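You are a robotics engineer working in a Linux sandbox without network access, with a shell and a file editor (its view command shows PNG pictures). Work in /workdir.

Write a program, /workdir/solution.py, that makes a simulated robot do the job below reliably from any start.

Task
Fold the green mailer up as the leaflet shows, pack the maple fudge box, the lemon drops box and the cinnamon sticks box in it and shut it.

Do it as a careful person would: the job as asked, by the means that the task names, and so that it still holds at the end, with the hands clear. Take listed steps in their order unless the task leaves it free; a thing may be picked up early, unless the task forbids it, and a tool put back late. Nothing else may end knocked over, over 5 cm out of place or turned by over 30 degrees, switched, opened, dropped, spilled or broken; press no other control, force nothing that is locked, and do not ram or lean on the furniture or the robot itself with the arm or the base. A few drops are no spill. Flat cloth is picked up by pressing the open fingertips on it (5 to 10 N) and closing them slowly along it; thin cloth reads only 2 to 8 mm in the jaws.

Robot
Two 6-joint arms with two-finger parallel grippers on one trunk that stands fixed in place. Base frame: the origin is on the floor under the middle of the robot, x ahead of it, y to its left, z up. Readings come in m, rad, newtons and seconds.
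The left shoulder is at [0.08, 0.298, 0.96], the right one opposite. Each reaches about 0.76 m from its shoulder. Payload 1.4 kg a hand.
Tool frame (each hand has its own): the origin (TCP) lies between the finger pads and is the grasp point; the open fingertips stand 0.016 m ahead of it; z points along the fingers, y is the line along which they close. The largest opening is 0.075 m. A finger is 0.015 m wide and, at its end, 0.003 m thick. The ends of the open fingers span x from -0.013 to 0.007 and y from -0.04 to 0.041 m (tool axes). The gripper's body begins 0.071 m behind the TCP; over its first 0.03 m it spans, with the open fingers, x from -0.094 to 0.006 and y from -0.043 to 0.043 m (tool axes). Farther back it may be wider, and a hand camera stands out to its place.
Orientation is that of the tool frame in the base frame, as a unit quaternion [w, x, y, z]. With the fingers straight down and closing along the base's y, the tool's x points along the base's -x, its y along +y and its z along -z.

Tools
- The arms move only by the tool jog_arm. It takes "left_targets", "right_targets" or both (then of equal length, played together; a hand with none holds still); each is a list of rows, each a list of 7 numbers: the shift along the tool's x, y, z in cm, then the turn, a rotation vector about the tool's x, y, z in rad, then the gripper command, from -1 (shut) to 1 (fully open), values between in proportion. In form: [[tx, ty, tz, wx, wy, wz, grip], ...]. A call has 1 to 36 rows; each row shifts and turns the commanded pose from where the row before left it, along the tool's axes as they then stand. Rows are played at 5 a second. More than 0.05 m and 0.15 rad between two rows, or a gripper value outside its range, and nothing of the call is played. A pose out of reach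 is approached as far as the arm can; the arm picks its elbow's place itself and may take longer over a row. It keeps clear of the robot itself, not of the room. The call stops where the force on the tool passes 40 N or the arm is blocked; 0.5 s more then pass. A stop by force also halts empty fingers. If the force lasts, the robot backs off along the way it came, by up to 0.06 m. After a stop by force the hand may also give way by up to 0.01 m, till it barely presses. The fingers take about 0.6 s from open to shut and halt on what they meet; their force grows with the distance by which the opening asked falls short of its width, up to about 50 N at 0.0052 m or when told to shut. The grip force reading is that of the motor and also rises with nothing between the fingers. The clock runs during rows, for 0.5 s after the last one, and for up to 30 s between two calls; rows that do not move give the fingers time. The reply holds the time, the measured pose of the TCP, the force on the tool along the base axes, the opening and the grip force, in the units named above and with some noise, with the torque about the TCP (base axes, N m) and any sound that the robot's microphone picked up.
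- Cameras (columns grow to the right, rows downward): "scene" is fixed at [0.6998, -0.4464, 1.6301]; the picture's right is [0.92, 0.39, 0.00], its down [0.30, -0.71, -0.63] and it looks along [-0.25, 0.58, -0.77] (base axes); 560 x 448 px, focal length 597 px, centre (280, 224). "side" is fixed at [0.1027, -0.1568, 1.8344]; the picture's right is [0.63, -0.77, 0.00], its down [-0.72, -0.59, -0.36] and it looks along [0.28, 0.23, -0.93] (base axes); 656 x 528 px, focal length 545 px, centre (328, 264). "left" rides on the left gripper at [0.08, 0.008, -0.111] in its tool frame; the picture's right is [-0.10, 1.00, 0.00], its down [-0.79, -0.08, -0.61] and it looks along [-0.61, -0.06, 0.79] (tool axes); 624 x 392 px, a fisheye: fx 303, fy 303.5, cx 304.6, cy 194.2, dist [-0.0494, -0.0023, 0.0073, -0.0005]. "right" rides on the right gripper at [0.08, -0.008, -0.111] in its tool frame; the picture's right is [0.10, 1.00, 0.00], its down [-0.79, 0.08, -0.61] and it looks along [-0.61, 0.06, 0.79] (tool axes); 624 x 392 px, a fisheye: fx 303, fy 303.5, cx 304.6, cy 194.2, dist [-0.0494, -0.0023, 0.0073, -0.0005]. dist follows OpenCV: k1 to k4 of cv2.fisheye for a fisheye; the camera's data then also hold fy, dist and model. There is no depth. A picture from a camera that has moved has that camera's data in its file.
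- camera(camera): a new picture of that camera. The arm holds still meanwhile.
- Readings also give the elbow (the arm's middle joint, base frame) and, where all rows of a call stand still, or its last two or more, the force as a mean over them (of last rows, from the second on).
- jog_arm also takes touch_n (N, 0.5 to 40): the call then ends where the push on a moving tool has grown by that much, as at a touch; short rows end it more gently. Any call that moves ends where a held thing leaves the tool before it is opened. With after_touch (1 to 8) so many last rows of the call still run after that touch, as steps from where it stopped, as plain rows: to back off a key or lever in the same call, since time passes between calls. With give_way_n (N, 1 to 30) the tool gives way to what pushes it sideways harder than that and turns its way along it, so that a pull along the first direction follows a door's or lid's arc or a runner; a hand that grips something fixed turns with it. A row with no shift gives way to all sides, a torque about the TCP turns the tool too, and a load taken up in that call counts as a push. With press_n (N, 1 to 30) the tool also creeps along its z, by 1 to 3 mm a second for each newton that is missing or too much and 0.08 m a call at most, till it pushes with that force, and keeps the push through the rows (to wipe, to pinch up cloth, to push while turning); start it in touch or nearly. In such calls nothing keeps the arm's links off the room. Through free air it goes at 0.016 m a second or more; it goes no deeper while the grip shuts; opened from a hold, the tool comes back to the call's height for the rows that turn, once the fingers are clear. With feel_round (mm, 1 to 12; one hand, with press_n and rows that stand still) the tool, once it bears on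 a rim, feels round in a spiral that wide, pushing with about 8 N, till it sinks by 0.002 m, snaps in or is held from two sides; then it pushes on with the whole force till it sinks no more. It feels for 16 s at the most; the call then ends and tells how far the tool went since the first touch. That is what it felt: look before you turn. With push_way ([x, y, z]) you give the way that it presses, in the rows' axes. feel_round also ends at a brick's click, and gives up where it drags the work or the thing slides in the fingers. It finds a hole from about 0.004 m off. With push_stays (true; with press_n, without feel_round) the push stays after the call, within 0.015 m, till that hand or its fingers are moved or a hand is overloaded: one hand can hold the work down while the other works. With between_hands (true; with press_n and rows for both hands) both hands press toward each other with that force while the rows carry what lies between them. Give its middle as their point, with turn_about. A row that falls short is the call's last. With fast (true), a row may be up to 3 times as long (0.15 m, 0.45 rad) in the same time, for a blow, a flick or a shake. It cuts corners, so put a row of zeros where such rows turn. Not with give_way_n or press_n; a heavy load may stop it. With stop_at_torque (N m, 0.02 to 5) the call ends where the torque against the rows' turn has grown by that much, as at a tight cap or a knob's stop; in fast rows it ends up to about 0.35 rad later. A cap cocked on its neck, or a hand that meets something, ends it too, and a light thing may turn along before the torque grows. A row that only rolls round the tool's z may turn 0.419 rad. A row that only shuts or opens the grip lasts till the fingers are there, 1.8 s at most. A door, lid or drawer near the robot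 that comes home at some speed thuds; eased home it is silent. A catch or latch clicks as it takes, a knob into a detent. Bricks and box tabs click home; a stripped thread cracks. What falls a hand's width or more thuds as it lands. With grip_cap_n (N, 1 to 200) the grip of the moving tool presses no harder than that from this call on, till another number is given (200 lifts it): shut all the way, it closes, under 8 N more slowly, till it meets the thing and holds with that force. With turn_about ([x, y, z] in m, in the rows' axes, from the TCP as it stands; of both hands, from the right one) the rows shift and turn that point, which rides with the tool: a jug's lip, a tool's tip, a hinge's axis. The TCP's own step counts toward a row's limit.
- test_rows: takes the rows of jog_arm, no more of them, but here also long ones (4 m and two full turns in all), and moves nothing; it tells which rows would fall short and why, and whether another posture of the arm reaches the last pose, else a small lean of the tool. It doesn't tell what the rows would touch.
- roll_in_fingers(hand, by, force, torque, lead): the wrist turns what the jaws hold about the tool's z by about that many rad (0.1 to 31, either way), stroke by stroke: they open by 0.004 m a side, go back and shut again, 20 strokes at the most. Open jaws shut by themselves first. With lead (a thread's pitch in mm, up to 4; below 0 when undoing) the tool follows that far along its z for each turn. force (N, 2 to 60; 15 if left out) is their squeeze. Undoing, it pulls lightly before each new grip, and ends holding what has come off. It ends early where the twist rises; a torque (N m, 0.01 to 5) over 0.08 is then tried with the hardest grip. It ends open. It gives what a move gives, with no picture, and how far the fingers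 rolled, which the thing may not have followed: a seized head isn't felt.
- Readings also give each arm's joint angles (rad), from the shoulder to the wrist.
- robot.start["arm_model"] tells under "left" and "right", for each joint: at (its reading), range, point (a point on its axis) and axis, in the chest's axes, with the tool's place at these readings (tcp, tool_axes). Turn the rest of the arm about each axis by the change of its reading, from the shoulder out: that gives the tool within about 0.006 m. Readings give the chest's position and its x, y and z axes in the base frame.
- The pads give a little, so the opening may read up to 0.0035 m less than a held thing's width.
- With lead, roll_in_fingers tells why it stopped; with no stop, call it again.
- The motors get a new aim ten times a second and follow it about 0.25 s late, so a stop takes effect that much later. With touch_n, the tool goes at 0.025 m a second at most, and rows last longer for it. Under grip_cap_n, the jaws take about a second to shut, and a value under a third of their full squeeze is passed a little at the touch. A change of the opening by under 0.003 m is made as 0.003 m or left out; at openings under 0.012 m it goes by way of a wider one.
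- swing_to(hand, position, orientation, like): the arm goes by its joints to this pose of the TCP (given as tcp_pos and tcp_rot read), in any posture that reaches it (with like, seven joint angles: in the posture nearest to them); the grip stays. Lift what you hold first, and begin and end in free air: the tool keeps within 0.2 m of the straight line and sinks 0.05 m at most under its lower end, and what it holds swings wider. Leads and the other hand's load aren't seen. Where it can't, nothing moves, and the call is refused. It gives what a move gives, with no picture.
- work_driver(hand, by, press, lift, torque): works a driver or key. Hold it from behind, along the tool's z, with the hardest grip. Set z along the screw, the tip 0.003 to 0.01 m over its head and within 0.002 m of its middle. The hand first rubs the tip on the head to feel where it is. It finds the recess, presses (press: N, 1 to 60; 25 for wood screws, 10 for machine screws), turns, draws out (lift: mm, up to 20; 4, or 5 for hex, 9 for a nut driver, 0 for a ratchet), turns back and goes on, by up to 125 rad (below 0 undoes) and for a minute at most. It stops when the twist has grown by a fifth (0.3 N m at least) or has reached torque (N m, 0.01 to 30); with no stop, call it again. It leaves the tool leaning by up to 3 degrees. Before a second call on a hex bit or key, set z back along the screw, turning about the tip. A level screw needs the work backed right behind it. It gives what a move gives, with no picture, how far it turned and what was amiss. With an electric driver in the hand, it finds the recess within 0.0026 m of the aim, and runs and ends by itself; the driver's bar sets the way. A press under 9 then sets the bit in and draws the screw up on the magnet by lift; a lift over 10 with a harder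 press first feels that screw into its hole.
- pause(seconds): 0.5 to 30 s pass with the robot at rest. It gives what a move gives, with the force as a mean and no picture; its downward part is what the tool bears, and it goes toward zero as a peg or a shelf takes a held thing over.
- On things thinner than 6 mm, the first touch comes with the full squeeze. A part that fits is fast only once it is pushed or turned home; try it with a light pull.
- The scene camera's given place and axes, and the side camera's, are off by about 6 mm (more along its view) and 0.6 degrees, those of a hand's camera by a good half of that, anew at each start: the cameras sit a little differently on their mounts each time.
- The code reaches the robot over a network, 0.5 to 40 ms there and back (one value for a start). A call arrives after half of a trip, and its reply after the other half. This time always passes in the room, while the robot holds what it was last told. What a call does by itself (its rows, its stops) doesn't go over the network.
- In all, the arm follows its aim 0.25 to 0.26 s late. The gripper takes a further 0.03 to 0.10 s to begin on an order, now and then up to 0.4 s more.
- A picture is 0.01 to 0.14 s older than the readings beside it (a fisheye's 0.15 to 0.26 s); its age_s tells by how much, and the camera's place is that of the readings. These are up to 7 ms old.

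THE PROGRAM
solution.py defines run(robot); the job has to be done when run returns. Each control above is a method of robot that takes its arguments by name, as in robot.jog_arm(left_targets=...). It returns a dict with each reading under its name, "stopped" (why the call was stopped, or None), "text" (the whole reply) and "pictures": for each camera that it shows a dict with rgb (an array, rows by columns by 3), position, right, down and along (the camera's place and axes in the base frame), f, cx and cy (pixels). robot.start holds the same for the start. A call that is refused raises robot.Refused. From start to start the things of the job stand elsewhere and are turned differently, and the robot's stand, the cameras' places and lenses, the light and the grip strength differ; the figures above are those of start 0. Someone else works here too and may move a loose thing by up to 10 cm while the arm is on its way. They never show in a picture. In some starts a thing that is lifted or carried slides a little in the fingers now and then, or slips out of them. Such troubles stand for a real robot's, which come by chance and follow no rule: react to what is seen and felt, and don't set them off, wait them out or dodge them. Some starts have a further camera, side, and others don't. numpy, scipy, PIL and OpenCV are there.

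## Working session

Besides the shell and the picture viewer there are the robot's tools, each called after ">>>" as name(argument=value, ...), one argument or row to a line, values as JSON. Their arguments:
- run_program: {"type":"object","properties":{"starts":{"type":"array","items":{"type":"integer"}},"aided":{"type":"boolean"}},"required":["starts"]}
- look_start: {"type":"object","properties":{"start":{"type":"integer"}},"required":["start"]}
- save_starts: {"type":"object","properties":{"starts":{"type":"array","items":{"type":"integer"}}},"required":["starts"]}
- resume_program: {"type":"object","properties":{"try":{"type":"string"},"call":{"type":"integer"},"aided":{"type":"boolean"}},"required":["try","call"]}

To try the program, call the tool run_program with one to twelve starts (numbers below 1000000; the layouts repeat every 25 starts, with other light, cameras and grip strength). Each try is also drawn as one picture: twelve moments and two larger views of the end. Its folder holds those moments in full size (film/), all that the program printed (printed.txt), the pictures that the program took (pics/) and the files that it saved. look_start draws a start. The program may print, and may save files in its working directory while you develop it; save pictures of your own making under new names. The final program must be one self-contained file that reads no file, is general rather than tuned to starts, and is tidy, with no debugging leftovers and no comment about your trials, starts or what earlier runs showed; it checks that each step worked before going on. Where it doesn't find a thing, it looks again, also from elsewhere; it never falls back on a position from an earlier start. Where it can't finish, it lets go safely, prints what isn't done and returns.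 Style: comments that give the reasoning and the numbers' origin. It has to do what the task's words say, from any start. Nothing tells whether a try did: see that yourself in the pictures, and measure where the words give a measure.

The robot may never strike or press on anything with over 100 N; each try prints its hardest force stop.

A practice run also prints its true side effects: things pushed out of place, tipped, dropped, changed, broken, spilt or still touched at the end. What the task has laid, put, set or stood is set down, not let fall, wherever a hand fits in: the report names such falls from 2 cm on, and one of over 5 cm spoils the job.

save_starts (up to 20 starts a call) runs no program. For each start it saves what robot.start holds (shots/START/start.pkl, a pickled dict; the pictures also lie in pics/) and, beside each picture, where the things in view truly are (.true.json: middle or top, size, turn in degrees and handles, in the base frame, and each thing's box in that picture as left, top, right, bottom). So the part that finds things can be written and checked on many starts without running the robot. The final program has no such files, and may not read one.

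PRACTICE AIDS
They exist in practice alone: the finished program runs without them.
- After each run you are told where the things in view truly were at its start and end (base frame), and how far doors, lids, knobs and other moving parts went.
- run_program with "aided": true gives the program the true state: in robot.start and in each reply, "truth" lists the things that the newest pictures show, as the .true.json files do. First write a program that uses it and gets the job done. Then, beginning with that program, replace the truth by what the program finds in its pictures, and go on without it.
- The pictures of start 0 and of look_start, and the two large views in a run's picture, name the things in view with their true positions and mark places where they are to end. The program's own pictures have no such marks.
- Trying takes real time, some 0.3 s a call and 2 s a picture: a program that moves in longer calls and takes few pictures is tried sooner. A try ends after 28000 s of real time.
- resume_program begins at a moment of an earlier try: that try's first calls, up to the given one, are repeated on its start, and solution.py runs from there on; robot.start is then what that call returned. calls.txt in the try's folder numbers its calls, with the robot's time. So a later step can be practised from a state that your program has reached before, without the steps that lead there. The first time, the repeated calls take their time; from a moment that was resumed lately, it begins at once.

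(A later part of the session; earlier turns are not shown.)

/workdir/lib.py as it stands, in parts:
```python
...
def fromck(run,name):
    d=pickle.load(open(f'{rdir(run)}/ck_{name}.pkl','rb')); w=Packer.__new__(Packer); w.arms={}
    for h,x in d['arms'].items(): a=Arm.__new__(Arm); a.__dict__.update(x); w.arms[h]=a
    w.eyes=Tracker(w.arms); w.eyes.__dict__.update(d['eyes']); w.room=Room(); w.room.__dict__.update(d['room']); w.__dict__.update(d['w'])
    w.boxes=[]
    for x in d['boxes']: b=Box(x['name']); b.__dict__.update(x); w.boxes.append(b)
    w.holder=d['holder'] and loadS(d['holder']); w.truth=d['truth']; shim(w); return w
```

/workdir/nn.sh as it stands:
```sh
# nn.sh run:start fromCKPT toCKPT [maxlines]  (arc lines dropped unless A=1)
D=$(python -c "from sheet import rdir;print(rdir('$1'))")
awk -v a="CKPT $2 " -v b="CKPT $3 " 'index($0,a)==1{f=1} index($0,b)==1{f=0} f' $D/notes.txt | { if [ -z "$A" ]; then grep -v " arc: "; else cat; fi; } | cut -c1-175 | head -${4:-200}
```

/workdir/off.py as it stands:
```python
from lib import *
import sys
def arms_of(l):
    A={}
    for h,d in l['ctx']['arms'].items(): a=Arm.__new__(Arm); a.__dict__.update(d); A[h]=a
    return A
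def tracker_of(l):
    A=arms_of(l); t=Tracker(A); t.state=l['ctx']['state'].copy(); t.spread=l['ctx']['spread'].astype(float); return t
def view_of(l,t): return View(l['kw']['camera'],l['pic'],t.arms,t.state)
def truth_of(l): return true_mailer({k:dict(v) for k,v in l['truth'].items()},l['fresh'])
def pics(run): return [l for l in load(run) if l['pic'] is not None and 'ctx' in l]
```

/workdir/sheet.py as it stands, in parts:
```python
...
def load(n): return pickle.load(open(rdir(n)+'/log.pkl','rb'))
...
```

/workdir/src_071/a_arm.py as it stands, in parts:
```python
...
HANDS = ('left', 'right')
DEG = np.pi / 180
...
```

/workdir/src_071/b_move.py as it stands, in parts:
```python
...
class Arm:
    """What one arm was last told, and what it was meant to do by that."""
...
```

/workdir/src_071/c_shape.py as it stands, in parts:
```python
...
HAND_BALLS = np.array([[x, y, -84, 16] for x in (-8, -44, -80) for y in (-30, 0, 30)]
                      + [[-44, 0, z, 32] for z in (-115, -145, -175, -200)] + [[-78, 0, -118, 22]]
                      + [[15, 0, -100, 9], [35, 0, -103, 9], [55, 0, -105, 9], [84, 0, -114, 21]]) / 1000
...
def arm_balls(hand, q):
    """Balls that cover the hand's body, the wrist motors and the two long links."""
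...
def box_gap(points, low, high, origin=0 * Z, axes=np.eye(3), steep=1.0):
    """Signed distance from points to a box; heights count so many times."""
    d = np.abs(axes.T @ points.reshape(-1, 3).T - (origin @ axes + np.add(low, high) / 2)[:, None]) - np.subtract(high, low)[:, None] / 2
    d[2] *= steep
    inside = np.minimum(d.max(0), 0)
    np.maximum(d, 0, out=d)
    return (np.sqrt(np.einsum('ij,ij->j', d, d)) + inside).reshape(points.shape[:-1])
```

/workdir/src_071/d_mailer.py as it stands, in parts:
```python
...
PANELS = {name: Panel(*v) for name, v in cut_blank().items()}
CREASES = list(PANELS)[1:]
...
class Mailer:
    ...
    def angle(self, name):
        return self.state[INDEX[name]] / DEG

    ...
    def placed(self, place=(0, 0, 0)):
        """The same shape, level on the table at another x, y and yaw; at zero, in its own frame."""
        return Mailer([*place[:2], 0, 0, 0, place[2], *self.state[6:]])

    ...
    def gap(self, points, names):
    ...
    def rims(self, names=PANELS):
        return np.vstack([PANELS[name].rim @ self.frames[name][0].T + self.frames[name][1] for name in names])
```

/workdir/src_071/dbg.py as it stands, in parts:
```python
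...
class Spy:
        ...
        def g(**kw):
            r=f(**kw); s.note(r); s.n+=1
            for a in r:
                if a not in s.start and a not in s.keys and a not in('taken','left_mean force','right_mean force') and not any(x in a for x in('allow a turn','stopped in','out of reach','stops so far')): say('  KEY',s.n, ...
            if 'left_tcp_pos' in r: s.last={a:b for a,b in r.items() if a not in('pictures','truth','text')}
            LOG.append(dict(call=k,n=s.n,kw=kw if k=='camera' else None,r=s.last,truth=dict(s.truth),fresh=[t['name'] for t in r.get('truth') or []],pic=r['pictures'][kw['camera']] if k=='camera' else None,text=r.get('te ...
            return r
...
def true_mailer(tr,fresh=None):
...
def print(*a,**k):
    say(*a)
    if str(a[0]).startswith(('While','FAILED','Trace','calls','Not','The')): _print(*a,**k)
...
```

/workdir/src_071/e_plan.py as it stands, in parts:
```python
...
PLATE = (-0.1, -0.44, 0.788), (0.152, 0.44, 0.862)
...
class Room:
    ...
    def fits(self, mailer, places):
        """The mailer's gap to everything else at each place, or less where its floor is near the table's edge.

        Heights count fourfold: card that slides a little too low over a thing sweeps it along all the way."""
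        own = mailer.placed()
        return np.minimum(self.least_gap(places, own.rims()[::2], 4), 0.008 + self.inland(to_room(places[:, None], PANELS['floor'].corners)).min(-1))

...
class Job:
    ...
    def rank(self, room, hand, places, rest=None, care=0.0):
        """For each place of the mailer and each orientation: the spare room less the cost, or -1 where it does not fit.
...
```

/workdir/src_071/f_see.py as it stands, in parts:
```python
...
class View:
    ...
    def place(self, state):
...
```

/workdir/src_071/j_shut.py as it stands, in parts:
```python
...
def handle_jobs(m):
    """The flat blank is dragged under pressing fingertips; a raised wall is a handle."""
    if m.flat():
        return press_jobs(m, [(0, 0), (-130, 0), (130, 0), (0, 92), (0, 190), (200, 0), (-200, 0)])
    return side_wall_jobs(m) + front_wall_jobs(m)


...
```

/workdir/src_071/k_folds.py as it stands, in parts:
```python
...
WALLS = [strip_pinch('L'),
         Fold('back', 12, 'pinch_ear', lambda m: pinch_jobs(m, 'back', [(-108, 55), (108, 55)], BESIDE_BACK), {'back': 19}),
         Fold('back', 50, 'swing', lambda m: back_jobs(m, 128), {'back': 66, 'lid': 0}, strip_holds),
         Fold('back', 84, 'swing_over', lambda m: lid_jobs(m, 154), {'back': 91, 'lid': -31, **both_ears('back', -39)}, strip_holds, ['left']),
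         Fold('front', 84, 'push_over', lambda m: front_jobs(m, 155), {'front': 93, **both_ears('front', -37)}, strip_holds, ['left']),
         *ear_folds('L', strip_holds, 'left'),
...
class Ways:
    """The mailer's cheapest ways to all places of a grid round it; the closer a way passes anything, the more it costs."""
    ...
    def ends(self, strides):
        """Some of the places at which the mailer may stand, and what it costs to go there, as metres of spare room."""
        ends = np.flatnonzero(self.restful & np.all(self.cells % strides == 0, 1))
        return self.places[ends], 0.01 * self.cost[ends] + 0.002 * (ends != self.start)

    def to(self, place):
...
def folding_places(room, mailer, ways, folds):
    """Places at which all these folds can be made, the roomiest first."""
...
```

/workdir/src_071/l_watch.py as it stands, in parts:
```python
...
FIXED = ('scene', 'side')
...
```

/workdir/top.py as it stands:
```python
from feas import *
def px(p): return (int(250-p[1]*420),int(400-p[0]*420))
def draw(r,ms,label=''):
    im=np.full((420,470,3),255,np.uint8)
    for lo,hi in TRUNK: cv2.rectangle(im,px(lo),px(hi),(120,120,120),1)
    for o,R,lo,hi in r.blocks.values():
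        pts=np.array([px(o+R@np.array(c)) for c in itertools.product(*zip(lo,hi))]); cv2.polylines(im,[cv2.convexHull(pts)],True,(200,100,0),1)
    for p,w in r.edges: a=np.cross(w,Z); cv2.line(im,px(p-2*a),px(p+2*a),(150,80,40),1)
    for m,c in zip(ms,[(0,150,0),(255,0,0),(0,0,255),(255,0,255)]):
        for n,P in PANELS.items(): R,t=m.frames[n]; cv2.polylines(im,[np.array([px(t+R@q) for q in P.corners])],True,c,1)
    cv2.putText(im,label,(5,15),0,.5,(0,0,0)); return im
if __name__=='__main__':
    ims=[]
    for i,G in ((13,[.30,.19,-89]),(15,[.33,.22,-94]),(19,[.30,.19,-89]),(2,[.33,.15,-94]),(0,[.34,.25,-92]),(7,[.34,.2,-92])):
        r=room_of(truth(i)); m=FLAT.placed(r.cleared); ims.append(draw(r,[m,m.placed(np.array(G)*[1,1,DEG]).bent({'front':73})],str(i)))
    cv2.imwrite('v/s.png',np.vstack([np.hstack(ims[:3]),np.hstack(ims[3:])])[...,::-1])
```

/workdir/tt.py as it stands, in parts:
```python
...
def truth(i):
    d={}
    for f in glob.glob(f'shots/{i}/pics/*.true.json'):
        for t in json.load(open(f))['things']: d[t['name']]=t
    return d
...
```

```bash
cd /workdir && cat > t52.py <<'E'
from top import *
w=fromck(sys.argv[1],sys.argv[2]); r,m=w.room,w.mailer; print((m.place*[1,1,1/DEG]).round(3),{n:round(m.angle(n)) for n in CREASES if abs(m.angle(n))>3})
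jobs=[j for j in handle_jobs(m.placed()) if len(j.kept)]; ims=[]; F=WALLS[int(sys.argv[3]):]
W=Ways(r,m,jobs,True,0.04); P,c=W.ends(2); print({round(y/DEG):int((P[:,2]==y).sum()) for y in np.unique(P[:,2])},r.fits(m,m.place[None]))
for n in (3,1):
  for q in itertools.islice(folding_places(r,m,W,F[:n]),1):
    way=W.to(q); g=r.fits(m,way); k=g.argmin(); mm=m.placed(way[k]); print(n,(q*[1,1,1/DEG]).round(2),(g*1000).round(),(way[k]*[1,1,1/DEG]).round(2))
    print('   ',{n:round(1000*box_gap(mm.rims(),b[2],b[3],b[0],b[1],4).min()) for n,b in r.blocks.items()},round(1000*box_gap(mm.rims(),*PLATE,steep=4).min()))
    print('   ',(np.max([j.rank(r,h,way).max(1) for j in jobs for h in HANDS],0)*1000).clip(-9).round())
    ims.append(draw(r,[m,mm,m.placed(q)],str(n)))
ims.append(draw(r,[m]))
cv2.imwrite('v/s.png',np.hstack(ims[:3])[...,::-1])
E
OMP_NUM_THREADS=1 python t52.py 71:52 A 0; sh nn.sh 71:54 A3 A5 70 | cut -c1-190;
```

```text
[0.312 0.187 -1.253] {'front': 68, 'inner R': 24}
{-97: 1, -81: 1, -73: 1, -1: 1, 7: 11} [0.001848]
3 [0.27 0.25 -97.25] [2 0 -3 -9 -9 -12 -14 -15 -24 -16 -16 -16 -16 -16 -19 -16 -6 -3 -1 0 1 0 2 8 10] [0.3 0.17 -33.25]
    {'leaflet': -16, 'board': -13, 'maple fudge': 37, 'lemon drops': -24, 'cinnamon sticks': -12} -12
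    [11 11 11 12 12 12 12 11 11 10 10 10 8 7 7 2 -1 -1 2 2 0 -1 -3 -4 -4]
1 [0.27 0.25 -97.25] [2 0 -3 -9 -9 -12 -14 -15 -24 -16 -16 -16 -16 -16 -19 -16 -6 -3 -1 0 1 0 2 8 10] [0.3 0.17 -33.25]
    {'leaflet': -16, 'board': -13, 'maple fudge': 37, 'lemon drops': -24, 'cinnamon sticks': -12} -12
    [11 11 11 12 12 12 12 11 11 10 10 10 8 7 7 2 -1 -1 2 2 0 -1 -3 -4 -4]
CKPT A3 call 395 clock 542.4 wall 485
   look 400 right 1  [-1 4 -1] [-4 3 0] beR:0>18
  408 hold: off [5 -8 -2] w 69.6 F [-2 8 24] Ft [-5 20 -3] innerR=0 moved [4 6 0]
--- back swing_over left 8
   look 411 left 1  [0 -1 2] [-5 4 0] beR:0>18
  416 grip: off [2 -18 5] rot [-4 0 0] w 2.2 F [-1 0 0] Ft [2 9 8] back=31 lid=55 topR=0 moved [3 10 -1]
  450 peak7: off [-2 0 -4] w 2.2 F [-11 3 6] Ft [13 -3 7] back~161 lid=-68 beL=-75 beR=-75 moved [3 9 -1]
   457 see0 360/417 ['back 92'] [-3 3 0] beL:-43>-39 | back~92 lid=-32 beL=-43 wingL=-0 beR=-43
CKPT A4 call 457 clock 616.3 wall 555
FAILED there is no place at which the front can be folded
calls 466 wall 731 cpu 137
```

```bash
cd /workdir && sh nn.sh 71:54 A A3 90 | grep -v "rolled:\|KEY\|^press\|^felt" | cut -c1-190; OMP_NUM_THREADS=1 python t52.py 71:54 A4 4
```

```text
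CKPT A call 218 clock 312.4 wall 262
relocate [(['right'], 0.369, 0.033, -100)]
   look 221 right 1  [-1 1 0] [-5 3 0] 
  226 hold: off [1 1 -1] w 2.2 F [1 0 4]  moved [4 3 0]
  227 slid: off [0 0 -1] w 2.2 F [6 -2 1]  moved [7 21 -17]
   234 see0 662/679 [] [-4 4 0]  | 
CKPT A0 call 234 clock 338.3 wall 289
--- inner L pinch left 12
   look 238 left 1  [0 0 1] [-4 3 0] 
   look 245 left 1  [1 0 -1] [-4 4 0] 
  247 touch: off [-1 1 1] w 74.7 F [1 0 3] Ft [0 -8 3]  moved [3 5 0]
  251 shut: off [-7 0 -2] w 63.6 F [0 -2 20] Ft [0 -8 3]  moved [0 5 0]
   262 see0 428/435 ['inner L 22'] [-4 4 0]  | topL=-1 innerL=22
CKPT A1 call 262 clock 383.6 wall 319
--- back pinch_ear left 9
   look 265 left 1  [1 0 0] [-4 4 0] 
   look 272 left 1  [-2 -1 -2] [-4 4 0] 
  278 touch: off [0 -2 -1] w 75.1 F [-1 0 5] Ft [-1 -6 0]  moved [3 5 0]
  279 touch: off [0 2 -1] w 75.1 F [1 5 5] Ft [-1 -6 0]  moved [3 5 0]
  283 shut: off [-1 3 -4] w 66.2 F [2 2 22] Ft [-1 -6 0]  moved [2 6 0]
   294 see0 474/490 ['back 19'] [-4 4 0]  | back=19 beL=0 TILT19
CKPT A2 call 294 clock 428.4 wall 355
   look 297 left 1  [-4 2 -1] [-4 3 0] 
  305 hold: off [-7 -9 9] rot [-2 6 -2] w 69.9 F [9 -1 38] Ft [4 -11 -13] innerL=20 moved [2 1 0]
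--- back swing right 12
  lag right 505 [0.87 1.18 -0.18 -0.82 1.15 0.03]
Stopped: stopped in row 3 (left hand): the force on the tool passed its limit a
While folding the back: the right arm was stopped on its way.
   311 see0 437/445 ['back 18'] [-4 3 0] innerL:19>3 | 
--- back swing right 12
   look 314 right 1  [1 0 0] [-4 3 0] innerL:18>2
  320 grip: off [3 -14 -8] w 2.2 F [0 -4 4] Ft [3 29 -5] back=17 innerL=16 wingR=20 TILT2 moved [2 3 0]
  344 peak3: off [0 -2 0] w 2.2 F [-2 -4 4] Ft [8 24 -4] outerL=-1 topL=-2 wingR=-15 outerR=1 moved [-6 -36 -4]
   351 see0 391/422 ['back 49'] [-4 3 0] innerL:16>3 | back~49 lid=1 wingR=-4
--- back swing right 12
   look 354 right 1  [2 2 0] [-4 3 0] innerL:16>3
  357 grip: off [0 -2 -1] w 2.2 F [0 -4 2] Ft [-3 13 -3] back=47 wingR=20 moved [-4 1 0]
  388 peak7: off [-4 0 8] w 2.2 F [-2 -3 12] Ft [3 23 -14] lid=12 moved [-5 -42 8]
   395 see0 404/449 ['back 52'] [-4 3 0] innerL:17>4 beR:0>18 | back~52 lid~1 wingR=2
[0.278 0.062 -98.2] {'front': 65, 'back': 92, 'lid': -32, 'back ear L': -39, 'top L': 4, 'inner L': 8, 'back ear R': -44}
{-130: 160, -122: 160, -114: 164, -106: 175, -98: 179, -90: 175, -82: 189, -74: 175, -66: 171, -58: 160, -50: 160, -42: 160, -34: 152, -26: 147, -18: 152, -10: 149, -2: 150, 6: 151, 14: 148} [-0.01458]
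3 [0.36 0.06 -98.2] [-15 -1 11 21 31 41 51 59 65] [0.28 0.06 -98.2]
    {'leaflet': 370, 'board': 271, 'maple fudge': 292, 'lemon drops': 319, 'cinnamon sticks': 355} 25
    [-9 -5 4 7 7 7 7 8 12]
1 [0.36 0.06 -90.2] [-15 1 15 27 38 48 58 68 78] [0.28 0.06 -98.2]
    {'leaflet': 370, 'board': 271, 'maple fudge': 292, 'lemon drops': 319, 'cinnamon sticks': 355} 25
    [-9 -9 1 7 7 7 7 9 12]
```

```bash
cd /workdir && cat sheet.py | head -30; python - <<'E'
from off import *
P=pics('71:54'); ls=[l for l in P if 296<=l['n']<=352]; print([(l['n'],l['kw']['camera']) for l in ls])
ims=[cv2.resize(l['pic']['rgb'],(656,528)) for l in ls if l['kw']['camera'] in FIXED][:2]+[cv2.resize(l['pic']['rgb'],(656,528)) for l in ls if l['kw']['camera']=='left'][:1]
cv2.imwrite('v/s.png',np.hstack(ims)[...,::-1])
w=fromck('71:54','A3'); print(w.holder.hand,w.holder.R.round(2),w.holder.steps[-1].point,w.holder.score)
E
```

```text
import pickle,sys,numpy as np,cv2,glob
def rdir(n):
    a,*b=str(n).split(':'); return glob.glob(f'/workdir/runs/{int(a):03d}_start{b[0] if b else "*"}')[0]
def load(n): return pickle.load(open(rdir(n)+'/log.pkl','rb'))
def sheet(ims,cols,out,w=624,h=392):
    ims=[cv2.resize(i,(w,h),interpolation=cv2.INTER_AREA) if i.shape[:2]!=(h,w) else i for i in ims]
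    ims+=[np.zeros_like(ims[0])]*(-len(ims)%cols)
    cv2.imwrite(out,np.vstack([np.hstack(ims[r:r+cols]) for r in range(0,len(ims),cols)])[...,::-1])
if __name__=='__main__':
    L=[l for l in load(sys.argv[1]) if l['pic'] is not None]; print([(k,l['kw']['camera']) for k,l in enumerate(L)])
    idx=list(map(int,sys.argv[2:])) or range(len(L))
    sheet([cv2.putText(L[i]['pic']['rgb'].copy(),f"{i}:{L[i]['n']}",(4,20),0,0.6,(255,255,0),2) for i in idx],3 if len(idx)>4 else 2,'v/s.png')
[(297, 'left'), (308, 'scene'), (309, 'side'), (311, 'right'), (314, 'right'), (348, 'scene'), (349, 'side'), (351, 'right')]
left [[0.75 -0.5 0.43]
 [-0.43 -0.87 -0.25]
 [0.5 0 -0.87]] [-0.2 0 0.753] 0.0105
```

View /workdir/v/s.png

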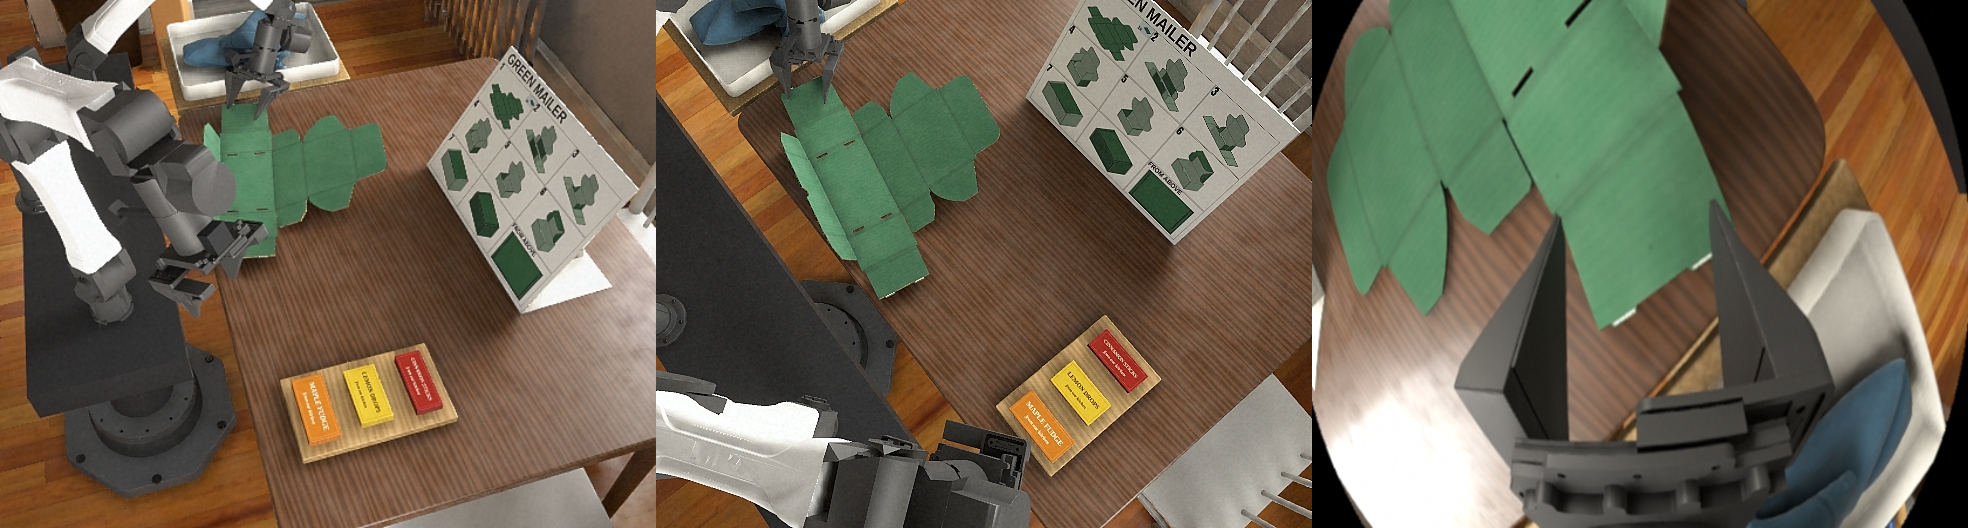

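```bash
cd /workdir && grep -n "def find_table_edges" -A32 src/f_things.py; cat feas.py; python - <<'E'
from off import *
for s in (54,59,61,52,63,57,55):
    w=fromck(f'71:{s}','F'); print(s,[((p*1000).round(),v.round(2)) for p,v in w.room.edges])
for i in (4,9,11):
    t=truth(i); print({k:(v['centre'],v.get('size')) for k,v in t.items() if 'basket' in k or 'shorts' in k})
print(sorted({k for i in range(40) for k in truth(i) if 'green' not in k}))
E
```

```text
77:def find_table_edges(views, mailer, yaw, width=1.05):
78-    """The table's front, left and right edge, each as a point and the way onto the table."""
79-    images = [view.like(0.25 + 0.17j, 0.15) for view in views]    # its dark wood
80-    right, back, _ = turn(yaw * Z).T
81-
82-    def sharpness(feet, way, along, first, last):
83-        lines = feet[:, None] + np.linspace(first, last, 50)[:, None] * along
84-        return sum(np.mean(view.values(image, lines + 0.008 * way) - view.values(image, lines - 0.008 * way), 1) / 2 for view, image in zip(views, images))
85-    depths = ((mailer.rims() - mailer.origin) @ back).min() - np.arange(0, 0.12, 0.003)
86-    scores = sharpness(mailer.origin + depths[:, None] * back, back, right, -0.3, 0.4)
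87-    depth = depths[scores.argmax() if scores.max() > 0.25 else 0]    # where no edge shows, the table may end right at the blank
88-    middles = mailer.origin + np.arange(-0.28, 0.28, 0.003)[:, None] * right
89-    middle = middles[np.argmax(sum(sharpness(middles - width / 2 * way, way, back, depth, depth + 0.55) for way in (right, -right)))]
90-    return [(mailer.origin + depth * back, back), *((middle - (width / 2 - 0.02) * way, way) for way in (right, -right))]
91-
92-
93-def box_image(view, box):
94-    """The boxes' colours are fuller than any wood's (0.65 against 0.4), and their hues tell them apart."""
95-    full = (view.tint.real + view.tint.imag - 0.54) / 0.13
96-    return np.minimum(full, 5 - np.abs(np.angle(view.tint) / DEG - box.hue) / 4).clip(-1, 1)
97-
98-
99-def find_box(views, box, near, reach, bottoms, room=None):
100-    """By its colour, which must end at its outline; the floor beside the table may be as orange as a box. Gives score and place."""
101-    images = [cv2.morphologyEx(box_image(view, box), cv2.MORPH_CLOSE, np.ones((5, 5))) for view in views]    # closes the lettering
102-    inside = np.array(list(itertools.product(np.linspace(-0.9, 0.9, 11), np.linspace(-0.8, 0.8, 5), [0]))) * box.half
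103-    model, weights = contrast(inside, outline(box.length + 0.018, box.width + 0.018, 0)[0])
104-    return max((search(views, images, model + (z + 0.7 * BOX_HEIGHT) * Z, weights, near, reach, 0.006, np.arange(0, 180, 8) * DEG, room)
105-                for z in bottoms), key=lambda found: found[0])
106-
107-
108-def fit_box(view, box, place):
109-    """Moves the outlines of the box's faces onto the edge of its colour. Gives the contrast there, and the place.
from lib import *
import sys,time
LEAF=pickle.load(open('leaf.pkl','rb'))
def room_of(t):
    l=t['lemon drops box']; o=np.array([*l['centre'][:2],TABLE]); R=turn(l['yaw']*DEG*Z); r=Room()
    r.blocks['board']=(o,R,np.array([-.078,-.133,-.1]),np.array([.078,.133,.016]))
    for n in BOXES: r.blocks[n]=true_box(t,n).block()
    c=t["green mailer"]; r.cleared=np.array([*c["centre"][:2],c["yaw"]*DEG])
    r.blocks['leaflet']=leaflet_block(min(LEAF.items(),key=lambda kv:np.abs(np.array(truth(kv[0])['green mailer']['centre'])-c['centre']).sum())[1])
    r.edges=[(o+R@[0,-.19,0],R@Y),(o+R@[-.85,0,0],R@X),(o+R@[.2,0,0],-R@X)]; return r
FLAT=Mailer(np.zeros(6+len(CREASES)))
def grid(i,m=FLAT):
    t=truth(i); r=room_of(t); c=t['green mailer']; p0=np.array([*c['centre'][:2],c['yaw']*DEG])
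    P=np.array([p0+[x,y,a*DEG] for x in np.arange(-.18,.19,.03) for y in np.arange(-.18,.19,.03) for a in range(-75,76,15)])
    return r,p0,P[(r.fits(m,P)>0)|(np.abs(P-p0).sum(1)<1e-6)]
def cost(P,p0): return np.hypot(*(P-p0)[:,:2].T)+0.15*np.abs((P-p0)[:,2])
def sc(r,jobs,P,hands=HANDS): return np.max([j.rank(r,h,P).max(1,initial=-1) for j in jobs for h in hands],0)
TRAYM=FLAT.bent({'front':89,'back':89,'lid':-38,**{f'{p} {s}':a for p,a in(('front ear',89.5),('back ear',89.5),('outer',90),('top',79),('inner',101)) for s in 'LR'}})
54 [(array([233, -140, 750]), array([1, 0.02, 0])), (array([405, 315, 750]), array([0.02, -1, 0])), (array([422, -695, 750]), array([-0.02, 1, 0]))]
59 [(array([131, 44, 750]), array([1, 0, 0])), (array([310, 466, 750]), array([0, -1, 0])), (array([310, -544, 750]), array([0, 1, 0]))]
61 [(array([250, -183, 750]), array([1, 0.02, 0])), (array([429, 305, 750]), array([0.02, -1, 0])), (array([446, -705, 750]), array([-0.02, 1, 0]))]
52 [(array([98, 83, 750]), array([0.69, 0.72, 0])), (array([-118, 549, 750]), array([0.72, -0.69, 0])), (array([609, -153, 750]), array([-0.72, 0.69, 0]))]
63 [(array([144, 44, 750]), array([0.69, 0.72, 0])), (array([-57, 512, 750]), array([0.72, -0.69, 0])), (array([669, -189, 750]), array([-0.72, 0.69, 0]))]
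57 [(array([251, 150, 750]), array([0.71, 0.71, 0])), (array([36, 616, 750]), array([0.71, -0.71, 0])), (array([750, -98, 750]), array([-0.71, 0.71, 0]))]
55 [(array([174, 13, 750]), array([0.71, 0.71, 0])), (array([-24, 483, 750]), array([0.71, -0.71, 0])), (array([690, -231, 750]), array([-0.71, 0.71, 0]))]
{}
{}
{}
['cinnamon sticks box', 'lemon drops box', 'maple fudge box', 'presents board']
```

```bash
cd /workdir && A=1 sh nn.sh 71:63 A4 A5 75 | grep -v "KEY" | cut -c1-170; sh nn.sh 71:63 A A4 200 | grep "reloc\|---"
```

```text
CKPT A4 call 358 clock 538.5 wall 477
--- front push_over left 3
   look 361 left 1  [-2 1 3] [0 -6 0] innerR:5>0
  364 arc: off [0 1 0] F [1 -5 1]  moved [-5 -3 0]
  366 arc: off [2 -3 1] F [0 -6 0] front=85 innerR=5 moved [-6 -2 0]
  368 arc: off [2 -5 0] F [0 -5 1] front=100 moved [-6 -2 0]
  370 arc: off [1 1 0] F [0 -6 2] front=109 back=88 moved [-6 8 -3]
  372 arc: off [-2 -1 1] F [0 -5 2] front=111 back=86 moved [-5 18 -6]
  373 arc: off [-1 -2 1] F [-1 -6 4] Ft [2 -1 -3] front=116 moved [-4 26 -8]
  381 peak3: off [1 -2 0] F [-4 1 1] Ft [2 -5 -3]  moved [-5 27 -8]
   388 see0 374/506 ['front 75'] [1 -7 0] feR:0>-13 innerR:5>0 | front=75 lid~-34
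--- front push_over left 7
   look 391 left 1  [-1 1 1] [1 -7 0] feR:0>-13 innerR:5>0
  394 arc: off [-1 -1 0] F [0 -4 0] Ft [0 -4 1]  moved [-6 -4 0]
  396 arc: off [0 -4 -1] F [-1 -4 1] Ft [2 -5 0] front=86 moved [-6 -4 0]
  398 arc: off [1 -4 -1] F [0 -6 1] Ft [0 -4 0] front=103 moved [-6 -4 0]
  400 arc: off [1 -4 -1] F [-1 -7 1] Ft [0 -3 0] front=117 moved [-7 -3 0]
  402 arc: off [-1 0 1] F [0 -7 4] front=123 back=88 moved [-10 10 -2]
  404 arc: off [-1 -3 5] F [2 -7 9] Ft [-2 1 -6] front=138 feL=-2 feR=-2 moved [-10 10 -2]
  412 peak3: off [0 0 1] F [2 -3 14] Ft [-1 -3 -11] front=144 feL=-16 feR=-16 moved [-10 11 -2]
   419 see0 487/514 ['front 86'] [0 -6 -1] innerR:6>0 | front=85 feL=-4 feR=-4 wingR=-6 innerR=6
relocate [(['left'], 0.282, 0.195, -92), (['left'], 0.292, 0.235, -105)]
--- inner L pinch left 8
--- back pinch_ear left 9
--- back swing right 12
--- back swing_over left 8
```

```bash
cd /workdir && sh nn.sh 71:39 C0 D 75 | grep -v "KEY" | cut -c1-200; sh nn.sh 71:39 B2 Br 75 | tail -12
```

```text
CKPT C0 call 753 clock 1013.1 wall 1001
--- maple fudge right 3 True
     aim 0.93 [8.7 -9.6] -1.0
  762 touch: off [-1 -6 -8] w 74.7 F [1 2 7] Ft [16 42 3]  moved [-12 -2 1]
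    height -3
  765 shut: off [1 -1 -3] w 51.8 F [2 5 0] Ft [11 31 2]  moved [-12 -2 1]
   look 770 right 1 NO MATCH [0 0 0] [12 -3 -1] 
   look 772 right 3  [0 0 0] [12 -3 -1] 
  782 down: off [-2 0 0] w 51.8 F [1 5 7] Ft [6 38 3]  moved [-13 -2 1]
   locate maple fudge 0.03 1.74
     790 maple fudge True true [-15.9 -7 3] 0 tilt 0 err [9 2]
CKPT C1 call 790 clock 1060.6 wall 1032
--- lemon drops left 2 False
     aim 0.42 [18.2 -9.6] -1.6
  796 touch: off [2 0 -3] w 75.0 F [5 2 8]  moved [-13 -4 1]
    height 3
  802 shut: off [1 0 3] w 52.7 F [4 1 2] Ft [-7 -2 -1]  moved [-13 -4 1]
  810 down: off [-1 -2 1] w 52.7 F [0 1 6] Ft [2 -7 0]  moved [-13 -4 1]
   locate lemon drops 0.03 2.48
     818 lemon drops False true [107.8 165.8 0] -66 tilt 0 err [16 -8]
--- lemon drops left 2 True
     aim 0.88 [11.5 -6.1] -0.9
  827 touch: off [0 -5 -4] w 74.4 F [-1 -5 7] back=91 lid=-37 moved [-21 -18 -2]
    height 2
  831 shut: off [0 2 2] w 52.4 F [0 1 -2]  moved [-21 -18 -2]
   look 836 left 1 NO MATCH [0 0 0] [26 8 2] lid:-37>-32
   look 838 left 3 NO MATCH [0 0 0] [26 8 2] lid:-37>-32
While packing the lemon drops box: the mailer is not where it was.
  848 down: off [-1 1 2] w 52.4 F [-1 0 6] Ft [1 -6 0]  moved [-21 -18 -2]
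   855 see0 618/711 [] [12 -3 -1]  | 
   locate lemon drops 0.03 2.6
     861 lemon drops False true [106.5 186.1 0] -65 tilt 0 err [14 -8]
--- lemon drops left 5 True
     aim 0.96 [11 -6.1] -1.3
  870 touch: off [0 -1 -5] w 75.0 F [0 4 6] Ft [0 -7 2] wingR=-6 moved [-27 -23 -4]
    height 1
  875 shut: off [-1 -2 1] w 52.7 F [1 -1 4]  moved [-27 -23 -4]
   look 880 left 1 NO MATCH [0 0 0] [35 9 4] 
   look 882 left 3 NO MATCH [0 0 0] [35 9 4] 
  890 down: off [3 -3 2] w 52.4 F [0 0 10] back=88 lid=-35 innerL=98 moved [-27 -23 -4]
   locate lemon drops 0.03 1.92
     898 lemon drops True true [-12.8 -2.8 19] 1 tilt 0 err [8 1]
CKPT C2 call 898 clock 1242.1 wall 1157
--- cinnamon sticks left -0 True
     aim 0.17 [21.7 -11.1] -1.0
  906 touch: off [8 4 -2] w 75.0 F [-9 -3 7] Ft [101 47 -5]  moved [-27 -17 -4]
    height 2
  912 shut: off [0 -2 -1] w 44.0 F [-2 0 3] Ft [163 77 -2]  moved [-27 -17 -4]
  lag left 130 [-0.03 0.06 0.08 0.3 -0.1 -0.02]
Stopped: stopped in row 4 (left hand): the arm was blocked (hand on something o
While packing the cinnamon sticks box: the left arm was stopped on its way.
  925 down: off [-3 -3 -3] w 44.0 F [-12 -5 14] Ft [121 58 -4] back=91 lid=4 wingL~-18 wingR=2 topR=84 innerR=96 moved [-65 -60 -10]
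   932 see0 359/569 NO [] [11 -3 0] lid:4>-36 wingR:2>-5 innerR:96>101 | 
   938 see1 40/415 NO [] [-20 38 23] back:85>91 lid:63>-36 tuck:11>0 innerL:89>101 wingR:-0>-4 innerR:87>101 | back=85 lid=63 tuck=11 wingL~-7 topL=67 innerL=89 wingR=-0 topR=
   943 see2 170/473 NO [] [13 1 -3] lid:20>-36 wingL:-6>2 wingR:-0>-4 innerR:87>101 | back=87 lid=20 tuck=0 TILT2
   948 see3 15/317 NO [] [-35 33 27] back:86>91 lid:70>-36 tuck:8>0 innerL:82>101 wingR:-0>-4 innerR:87>101 | lid=70 tuck=8 topL=70 innerL=82 TILT36
While looking: the mailer is not to be recognised.
   954 see0 165/644 NO [] [10 1 -1] lid:33>-35 wingL:-7>2 outerL:76>82 innerL:59>101 | back~89 lid=33 tuck=0 outerL=76 topL=52 innerL=59
   959 see1 43/478 NO [] [71 -15 19] lid:33>-36 wingL:-7>1 innerL:59>101 wingR:2>-4 innerR:87>101 | wingR=2
   964 see2 57/462 NO [] [-18 -12 28] lid:33>-36 wingL:-7>1 outerL:75>89 innerL:58>101 wingR:2>-4 | 
   969 see3 20/425 NO [] [1 -28 18] lid:64>-34 wingL:-7>2 outerL:76>90 innerL:61>101 wingR:-9>-5 | lid=64 topL~55 innerL=61 wingR=-9
FAILED the mailer is not to be recognised
calls 971 wall 1269 cpu 75
CKPT B2 call 643 clock 875.6 wall 847
--- outer R roll_strip right 7
   look 646 right 1  [2 3 3] [13 -2 -1] 
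table -0.0007
  699 shut: off [-2 1 -1] w 8.7 F [7 -5 2] Ft [-42 38 6] topR=70 innerR=110 moved [-5 -13 1]
  KEY 708 heard click, click
  708 down27 clicks 2 g 16.2: off [0 -1 -13] w 9.3 F [0 1 21] Ft [-25 23 -7] topR=80 innerR=100 moved [-4 -12 1]
   715 see0 256/303 ['outer R 90'] [13 -3 -1] innerR:99>109 | 
```

```bash
cd /workdir && sh nn.sh 71:63 A5 B 300 | grep -v "KEY\|look" | cut -c1-170 | head -60; sh nn.sh 71:39 C C0 | cut -c1-170
```

```text
CKPT A5 call 419 clock 601.8 wall 541
relocate [(['left'], 0.348, 0.101, -93)]
  428 hold: off [1 1 0] w 2.2 F [-2 -2 5] topR=-2 innerR=12 moved [-5 -4 1]
left hand   row 9 (row 9: the arm would meet the other arm; short by 0.007 m and 0.035 rad)
refused swing_to was refused (it found no way there; nothing moved)
  429 slid: off [-53 6 1] rot [1 2 -19] w 2.2 F [-4 -2 1]  moved [69 32 14]
   437 see0 407/549 [] [0 -8 -1] front:80>86 feL:-4>-37 feR:-4>-32 | front=80 back=86 lid=-37 innerL~14
relocate [(['left'], 0.345, 0.084, -95)]
  449 hold: off [1 5 1] w 2.5 F [-2 -5 2] front=85 moved [-7 4 0]
left hand   row 7 (row 7: the arm would meet the other arm; short by 0.005 m and 0.017 rad)
refused swing_to was refused (it found no way there; nothing moved)
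  450 slid: off [-45 23 1] rot [1 0 -14] w 2.5 F [-3 -3 1] back=84 moved [58 16 4]
   458 see0 559/644 [] [0 -7 -1] feL:-4>-36 feR:-4>-27 | front=81
relocate [(['left'], 0.354, 0.074, -99)]
  467 hold: off [-1 0 -1] w 2.2 F [3 1 4]  moved [-7 -2 0]
  468 slid: off [0 1 0] w 2.2 F [-4 -3 1]  moved [79 -18 9]
   475 see0 656/707 [] [-1 -7 0]  | 
  483 hold: off [-1 -8 -4] w 69.5 F [-3 2 24] topR=-4 innerR=4 moved [-7 0 1]
--- back ear L push left -1
  512 peak3: off [0 2 2] w 26.3 F [1 -2 -2] outerR=-3 moved [-8 0 1]
   519 see0 485/580 ['back ear L 88'] [-1 -7 0] innerR:7>-1 | beL=87
CKPT A6 call 519 clock 748.7 wall 689
--- front ear L push left 6
  547 peak3: off [1 0 -1] F [-1 4 -2] Ft [2 -5 1]  moved [-7 0 0]
   554 see0 570/642 ['front ear L 88'] [-1 -6 0] innerR:7>-1 | feL=88
CKPT A7 call 554 clock 786.5 wall 723
--- back nudge left 3
  566 nudged: off [0 6 2] F [0 9 0] Ft [1 -8 -2]  moved [-6 0 1]
   571 see0 451/508 ['back 91'] [-2 -6 -1] innerR:6>-1 | back=91 lid=-32 wingL=1
CKPT A8 call 571 clock 807.1 wall 742
--- front nudge left 10
  579 nudged: off [-1 -6 0] F [0 -5 1] Ft [1 3 -1]  moved [-6 0 1]
   584 see0 513/580 ['front 85'] [-1 -7 -1] innerR:6>-2 | front=86
--- front nudge left 10
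  591 nudged: off [0 -9 -1] F [-1 -6 1]  moved [-6 0 1]
   596 see0 503/570 ['front 85'] [-2 -7 -1] innerR:6>-1 | front=86
--- front nudge left 10
  603 nudged: off [-2 -8 -1] F [1 -6 2]  moved [-6 1 1]
   608 see0 509/569 ['front 85'] [-2 -7 -1] innerR:6>-1 | front=86
--- front nudge left 10
  615 nudged: off [0 -8 0] F [0 -6 2]  moved [-6 1 0]
   620 see0 506/570 ['front 85'] [-2 -7 -1] innerR:6>-1 | front=86
--- front nudge left 7
  627 nudged: off [-1 -8 0] F [-1 -7 1]  moved [-6 1 0]
   632 see0 510/564 ['front 85'] [-2 -7 -1] innerR:6>-1 | front=86
--- front nudge left 7
  639 nudged: off [-1 -9 0] F [-1 -6 2] Ft [1 3 -2]  moved [-7 0 0]
   644 see0 509/569 ['front 85'] [-2 -7 -1] innerR:6>-1 | front=86
--- front nudge left 8
  652 nudged: off [-1 -8 -1] F [-1 -6 1]  moved [-7 0 0]
   657 see0 501/564 ['front 85'] [-2 -7 -1] innerR:5>-1 | front=86
--- front nudge left 5
  665 nudged: off [-2 -8 0] F [-1 -6 1]  moved [-7 0 0]
   670 see0 512/566 ['front 85'] [-2 -7 -1] innerR:5>-1 | front=86
--- front nudge left -0
  677 nudged: off [-2 -8 -1] F [0 -7 1]  moved [-7 0 1]
   682 see0 512/565 ['front 85'] [-1 -7 -1] innerR:5>-1 | front=86
--- front nudge left -3
  689 nudged: off [0 -8 0] F [0 -6 1]  moved [-7 0 1]
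   694 see0 503/566 ['front 85'] [-1 -7 -1] innerR:5>-1 | front=86
CKPT C call 718 clock 957.5 wall 943
   locate maple fudge 0.03 1.64
     723 maple fudge False true [335.2 150.1 16] 40 tilt 0 err [8 -6]
   locate lemon drops 0.03 1.9
     728 lemon drops False true [279.4 217.8 16] 40 tilt 0 err [8 -10]
   locate cinnamon sticks 0.03 2.26
     733 cinnamon sticks False true [223.6 285.4 16] 40 tilt 0 err [12 -10]
relocate [(['left'], 0.365, 0.106, -25)]
   look 737 left 1  [1 -2 0] [11 -2 -1] 
  744 hold: off [-2 0 0] w 2.5 F [4 1 1] Ft [-3 -11 3]  moved [-3 -8 2]
  745 slid: off [-1 1 5] w 2.5 F [-5 2 0] Ft [-12 1 2]  moved [74 -15 61]
left hand   row 3 (row 3: the arm would meet the other arm; short by 0.019 m and 0.0 rad)
   753 see0 316/345 [] [12 -3 -1]  | 
```

```bash
cd /workdir && cat > t53.py <<'E'
from off import *
L=load(sys.argv[1]); a,b=map(int,sys.argv[2:4]); hand=sys.argv[4]
for l in L:
    if a<=l['n']<=b and l['call']!='camera':
        T=true_mailer({k:dict(v) for k,v in l['truth'].items()},l['fresh']); r=l['r']; q=np.array(r[hand+'_joint angles'])[[0,1,3,4,5,6]] if hand+'_joint angles' in r else None
        A=Arm(hand,r) if 0 else None
        import re
        q=ARMQ(r,hand); c,rad=arm_balls(hand,q); g=np.array([T.gap(c,[n]) for n in PANELS])-rad; i,j=np.unravel_index(g.argmin(),g.shape)
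        print(l['n'],'tcp',np.round(r[hand+'_tcp_pos'],3),'q',q.round(2),list(PANELS)[i],'ball',j,'of',len(HAND_BALLS),round(g.min()*1000),(T.place*[1e3,1e3,1/DEG]).round(),round(T.angle('lid')))
E
grep -n "q_read" src/b_move.py | head -5; sed -n 28,45p src/c_shape.py; sed -n 14,20p src/c_shape.py
```

```text
52:        self.q_read = inverse(self.hand, *self.pose_read)
58:        self.sent, self.aim = self.pose_read, self.q_read
66:        return self.q_read + self.error - self.slack()
    half = np.array([[x, y, 16 - depth] for depth, y, back in FIN[[0, 2, 3, 4]] for x in (6, back)] + [[-62, 19, -39]]) / 1000 + opening / 2 * Y
    half = np.vstack([half, np.array([[x, 58, z] for x in (9, -43, -96) for z in (-55, -71)]) / 1000])
    return p[..., None, :] + np.vstack([half, half * [1, -1, 1]]) @ np.swapaxes(R, -1, -2)


def arm_balls(hand, q):
    """Balls that cover the hand's body, the wrist motors and the two long links."""
    p, R, at, axes = forward(hand, q)
    shoulder, elbow, wrist, roll = (at[..., i, :] for i in range(1, 5))
    across, hinge = axes[..., 3, :], axes[..., 4, :]
    balls = [(roll + 0.045 * hinge, 0.034), (roll + 0.072 * hinge, 0.036), (wrist + 0.05 * hinge, 0.036),
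             (wrist + 0.012 * across, 0.038), (wrist - 0.012 * across, 0.038)]
    balls += [(elbow + k * (wrist - elbow), r) for k, r in ((0, 0.05), (0.2, 0.055), (0.4, 0.045), (0.6, 0.04), (0.8, 0.038))]
    balls += [(shoulder + k * (elbow - shoulder), 0.042) for k in (0.4, 0.7)]
    centres = np.concatenate([p[..., None, :] + HAND_BALLS[:, :3] @ np.swapaxes(R, -1, -2),
                              np.stack([c for c, _ in balls], -2)], -2)
    return centres, np.r_[HAND_BALLS[:, 3], [r for _, r in balls]]

RAIL = np.array([[-96, -58, -71], [9, 58, -55]]) / 1000    # the plate and racks that the fingers run on
RAIL_POINTS = np.array([[x, y, z] for x in np.linspace(*RAIL[:, 0], 4) for y in np.linspace(*RAIL[:, 1], 5) for z in RAIL[:, 2]])
HAND_BALLS = np.array([[x, y, -84, 16] for x in (-8, -44, -80) for y in (-30, 0, 30)]
                      + [[-44, 0, z, 32] for z in (-115, -145, -175, -200)] + [[-78, 0, -118, 22]]
                      + [[15, 0, -100, 9], [35, 0, -103, 9], [55, 0, -105, 9], [84, 0, -114, 21]]) / 1000
```

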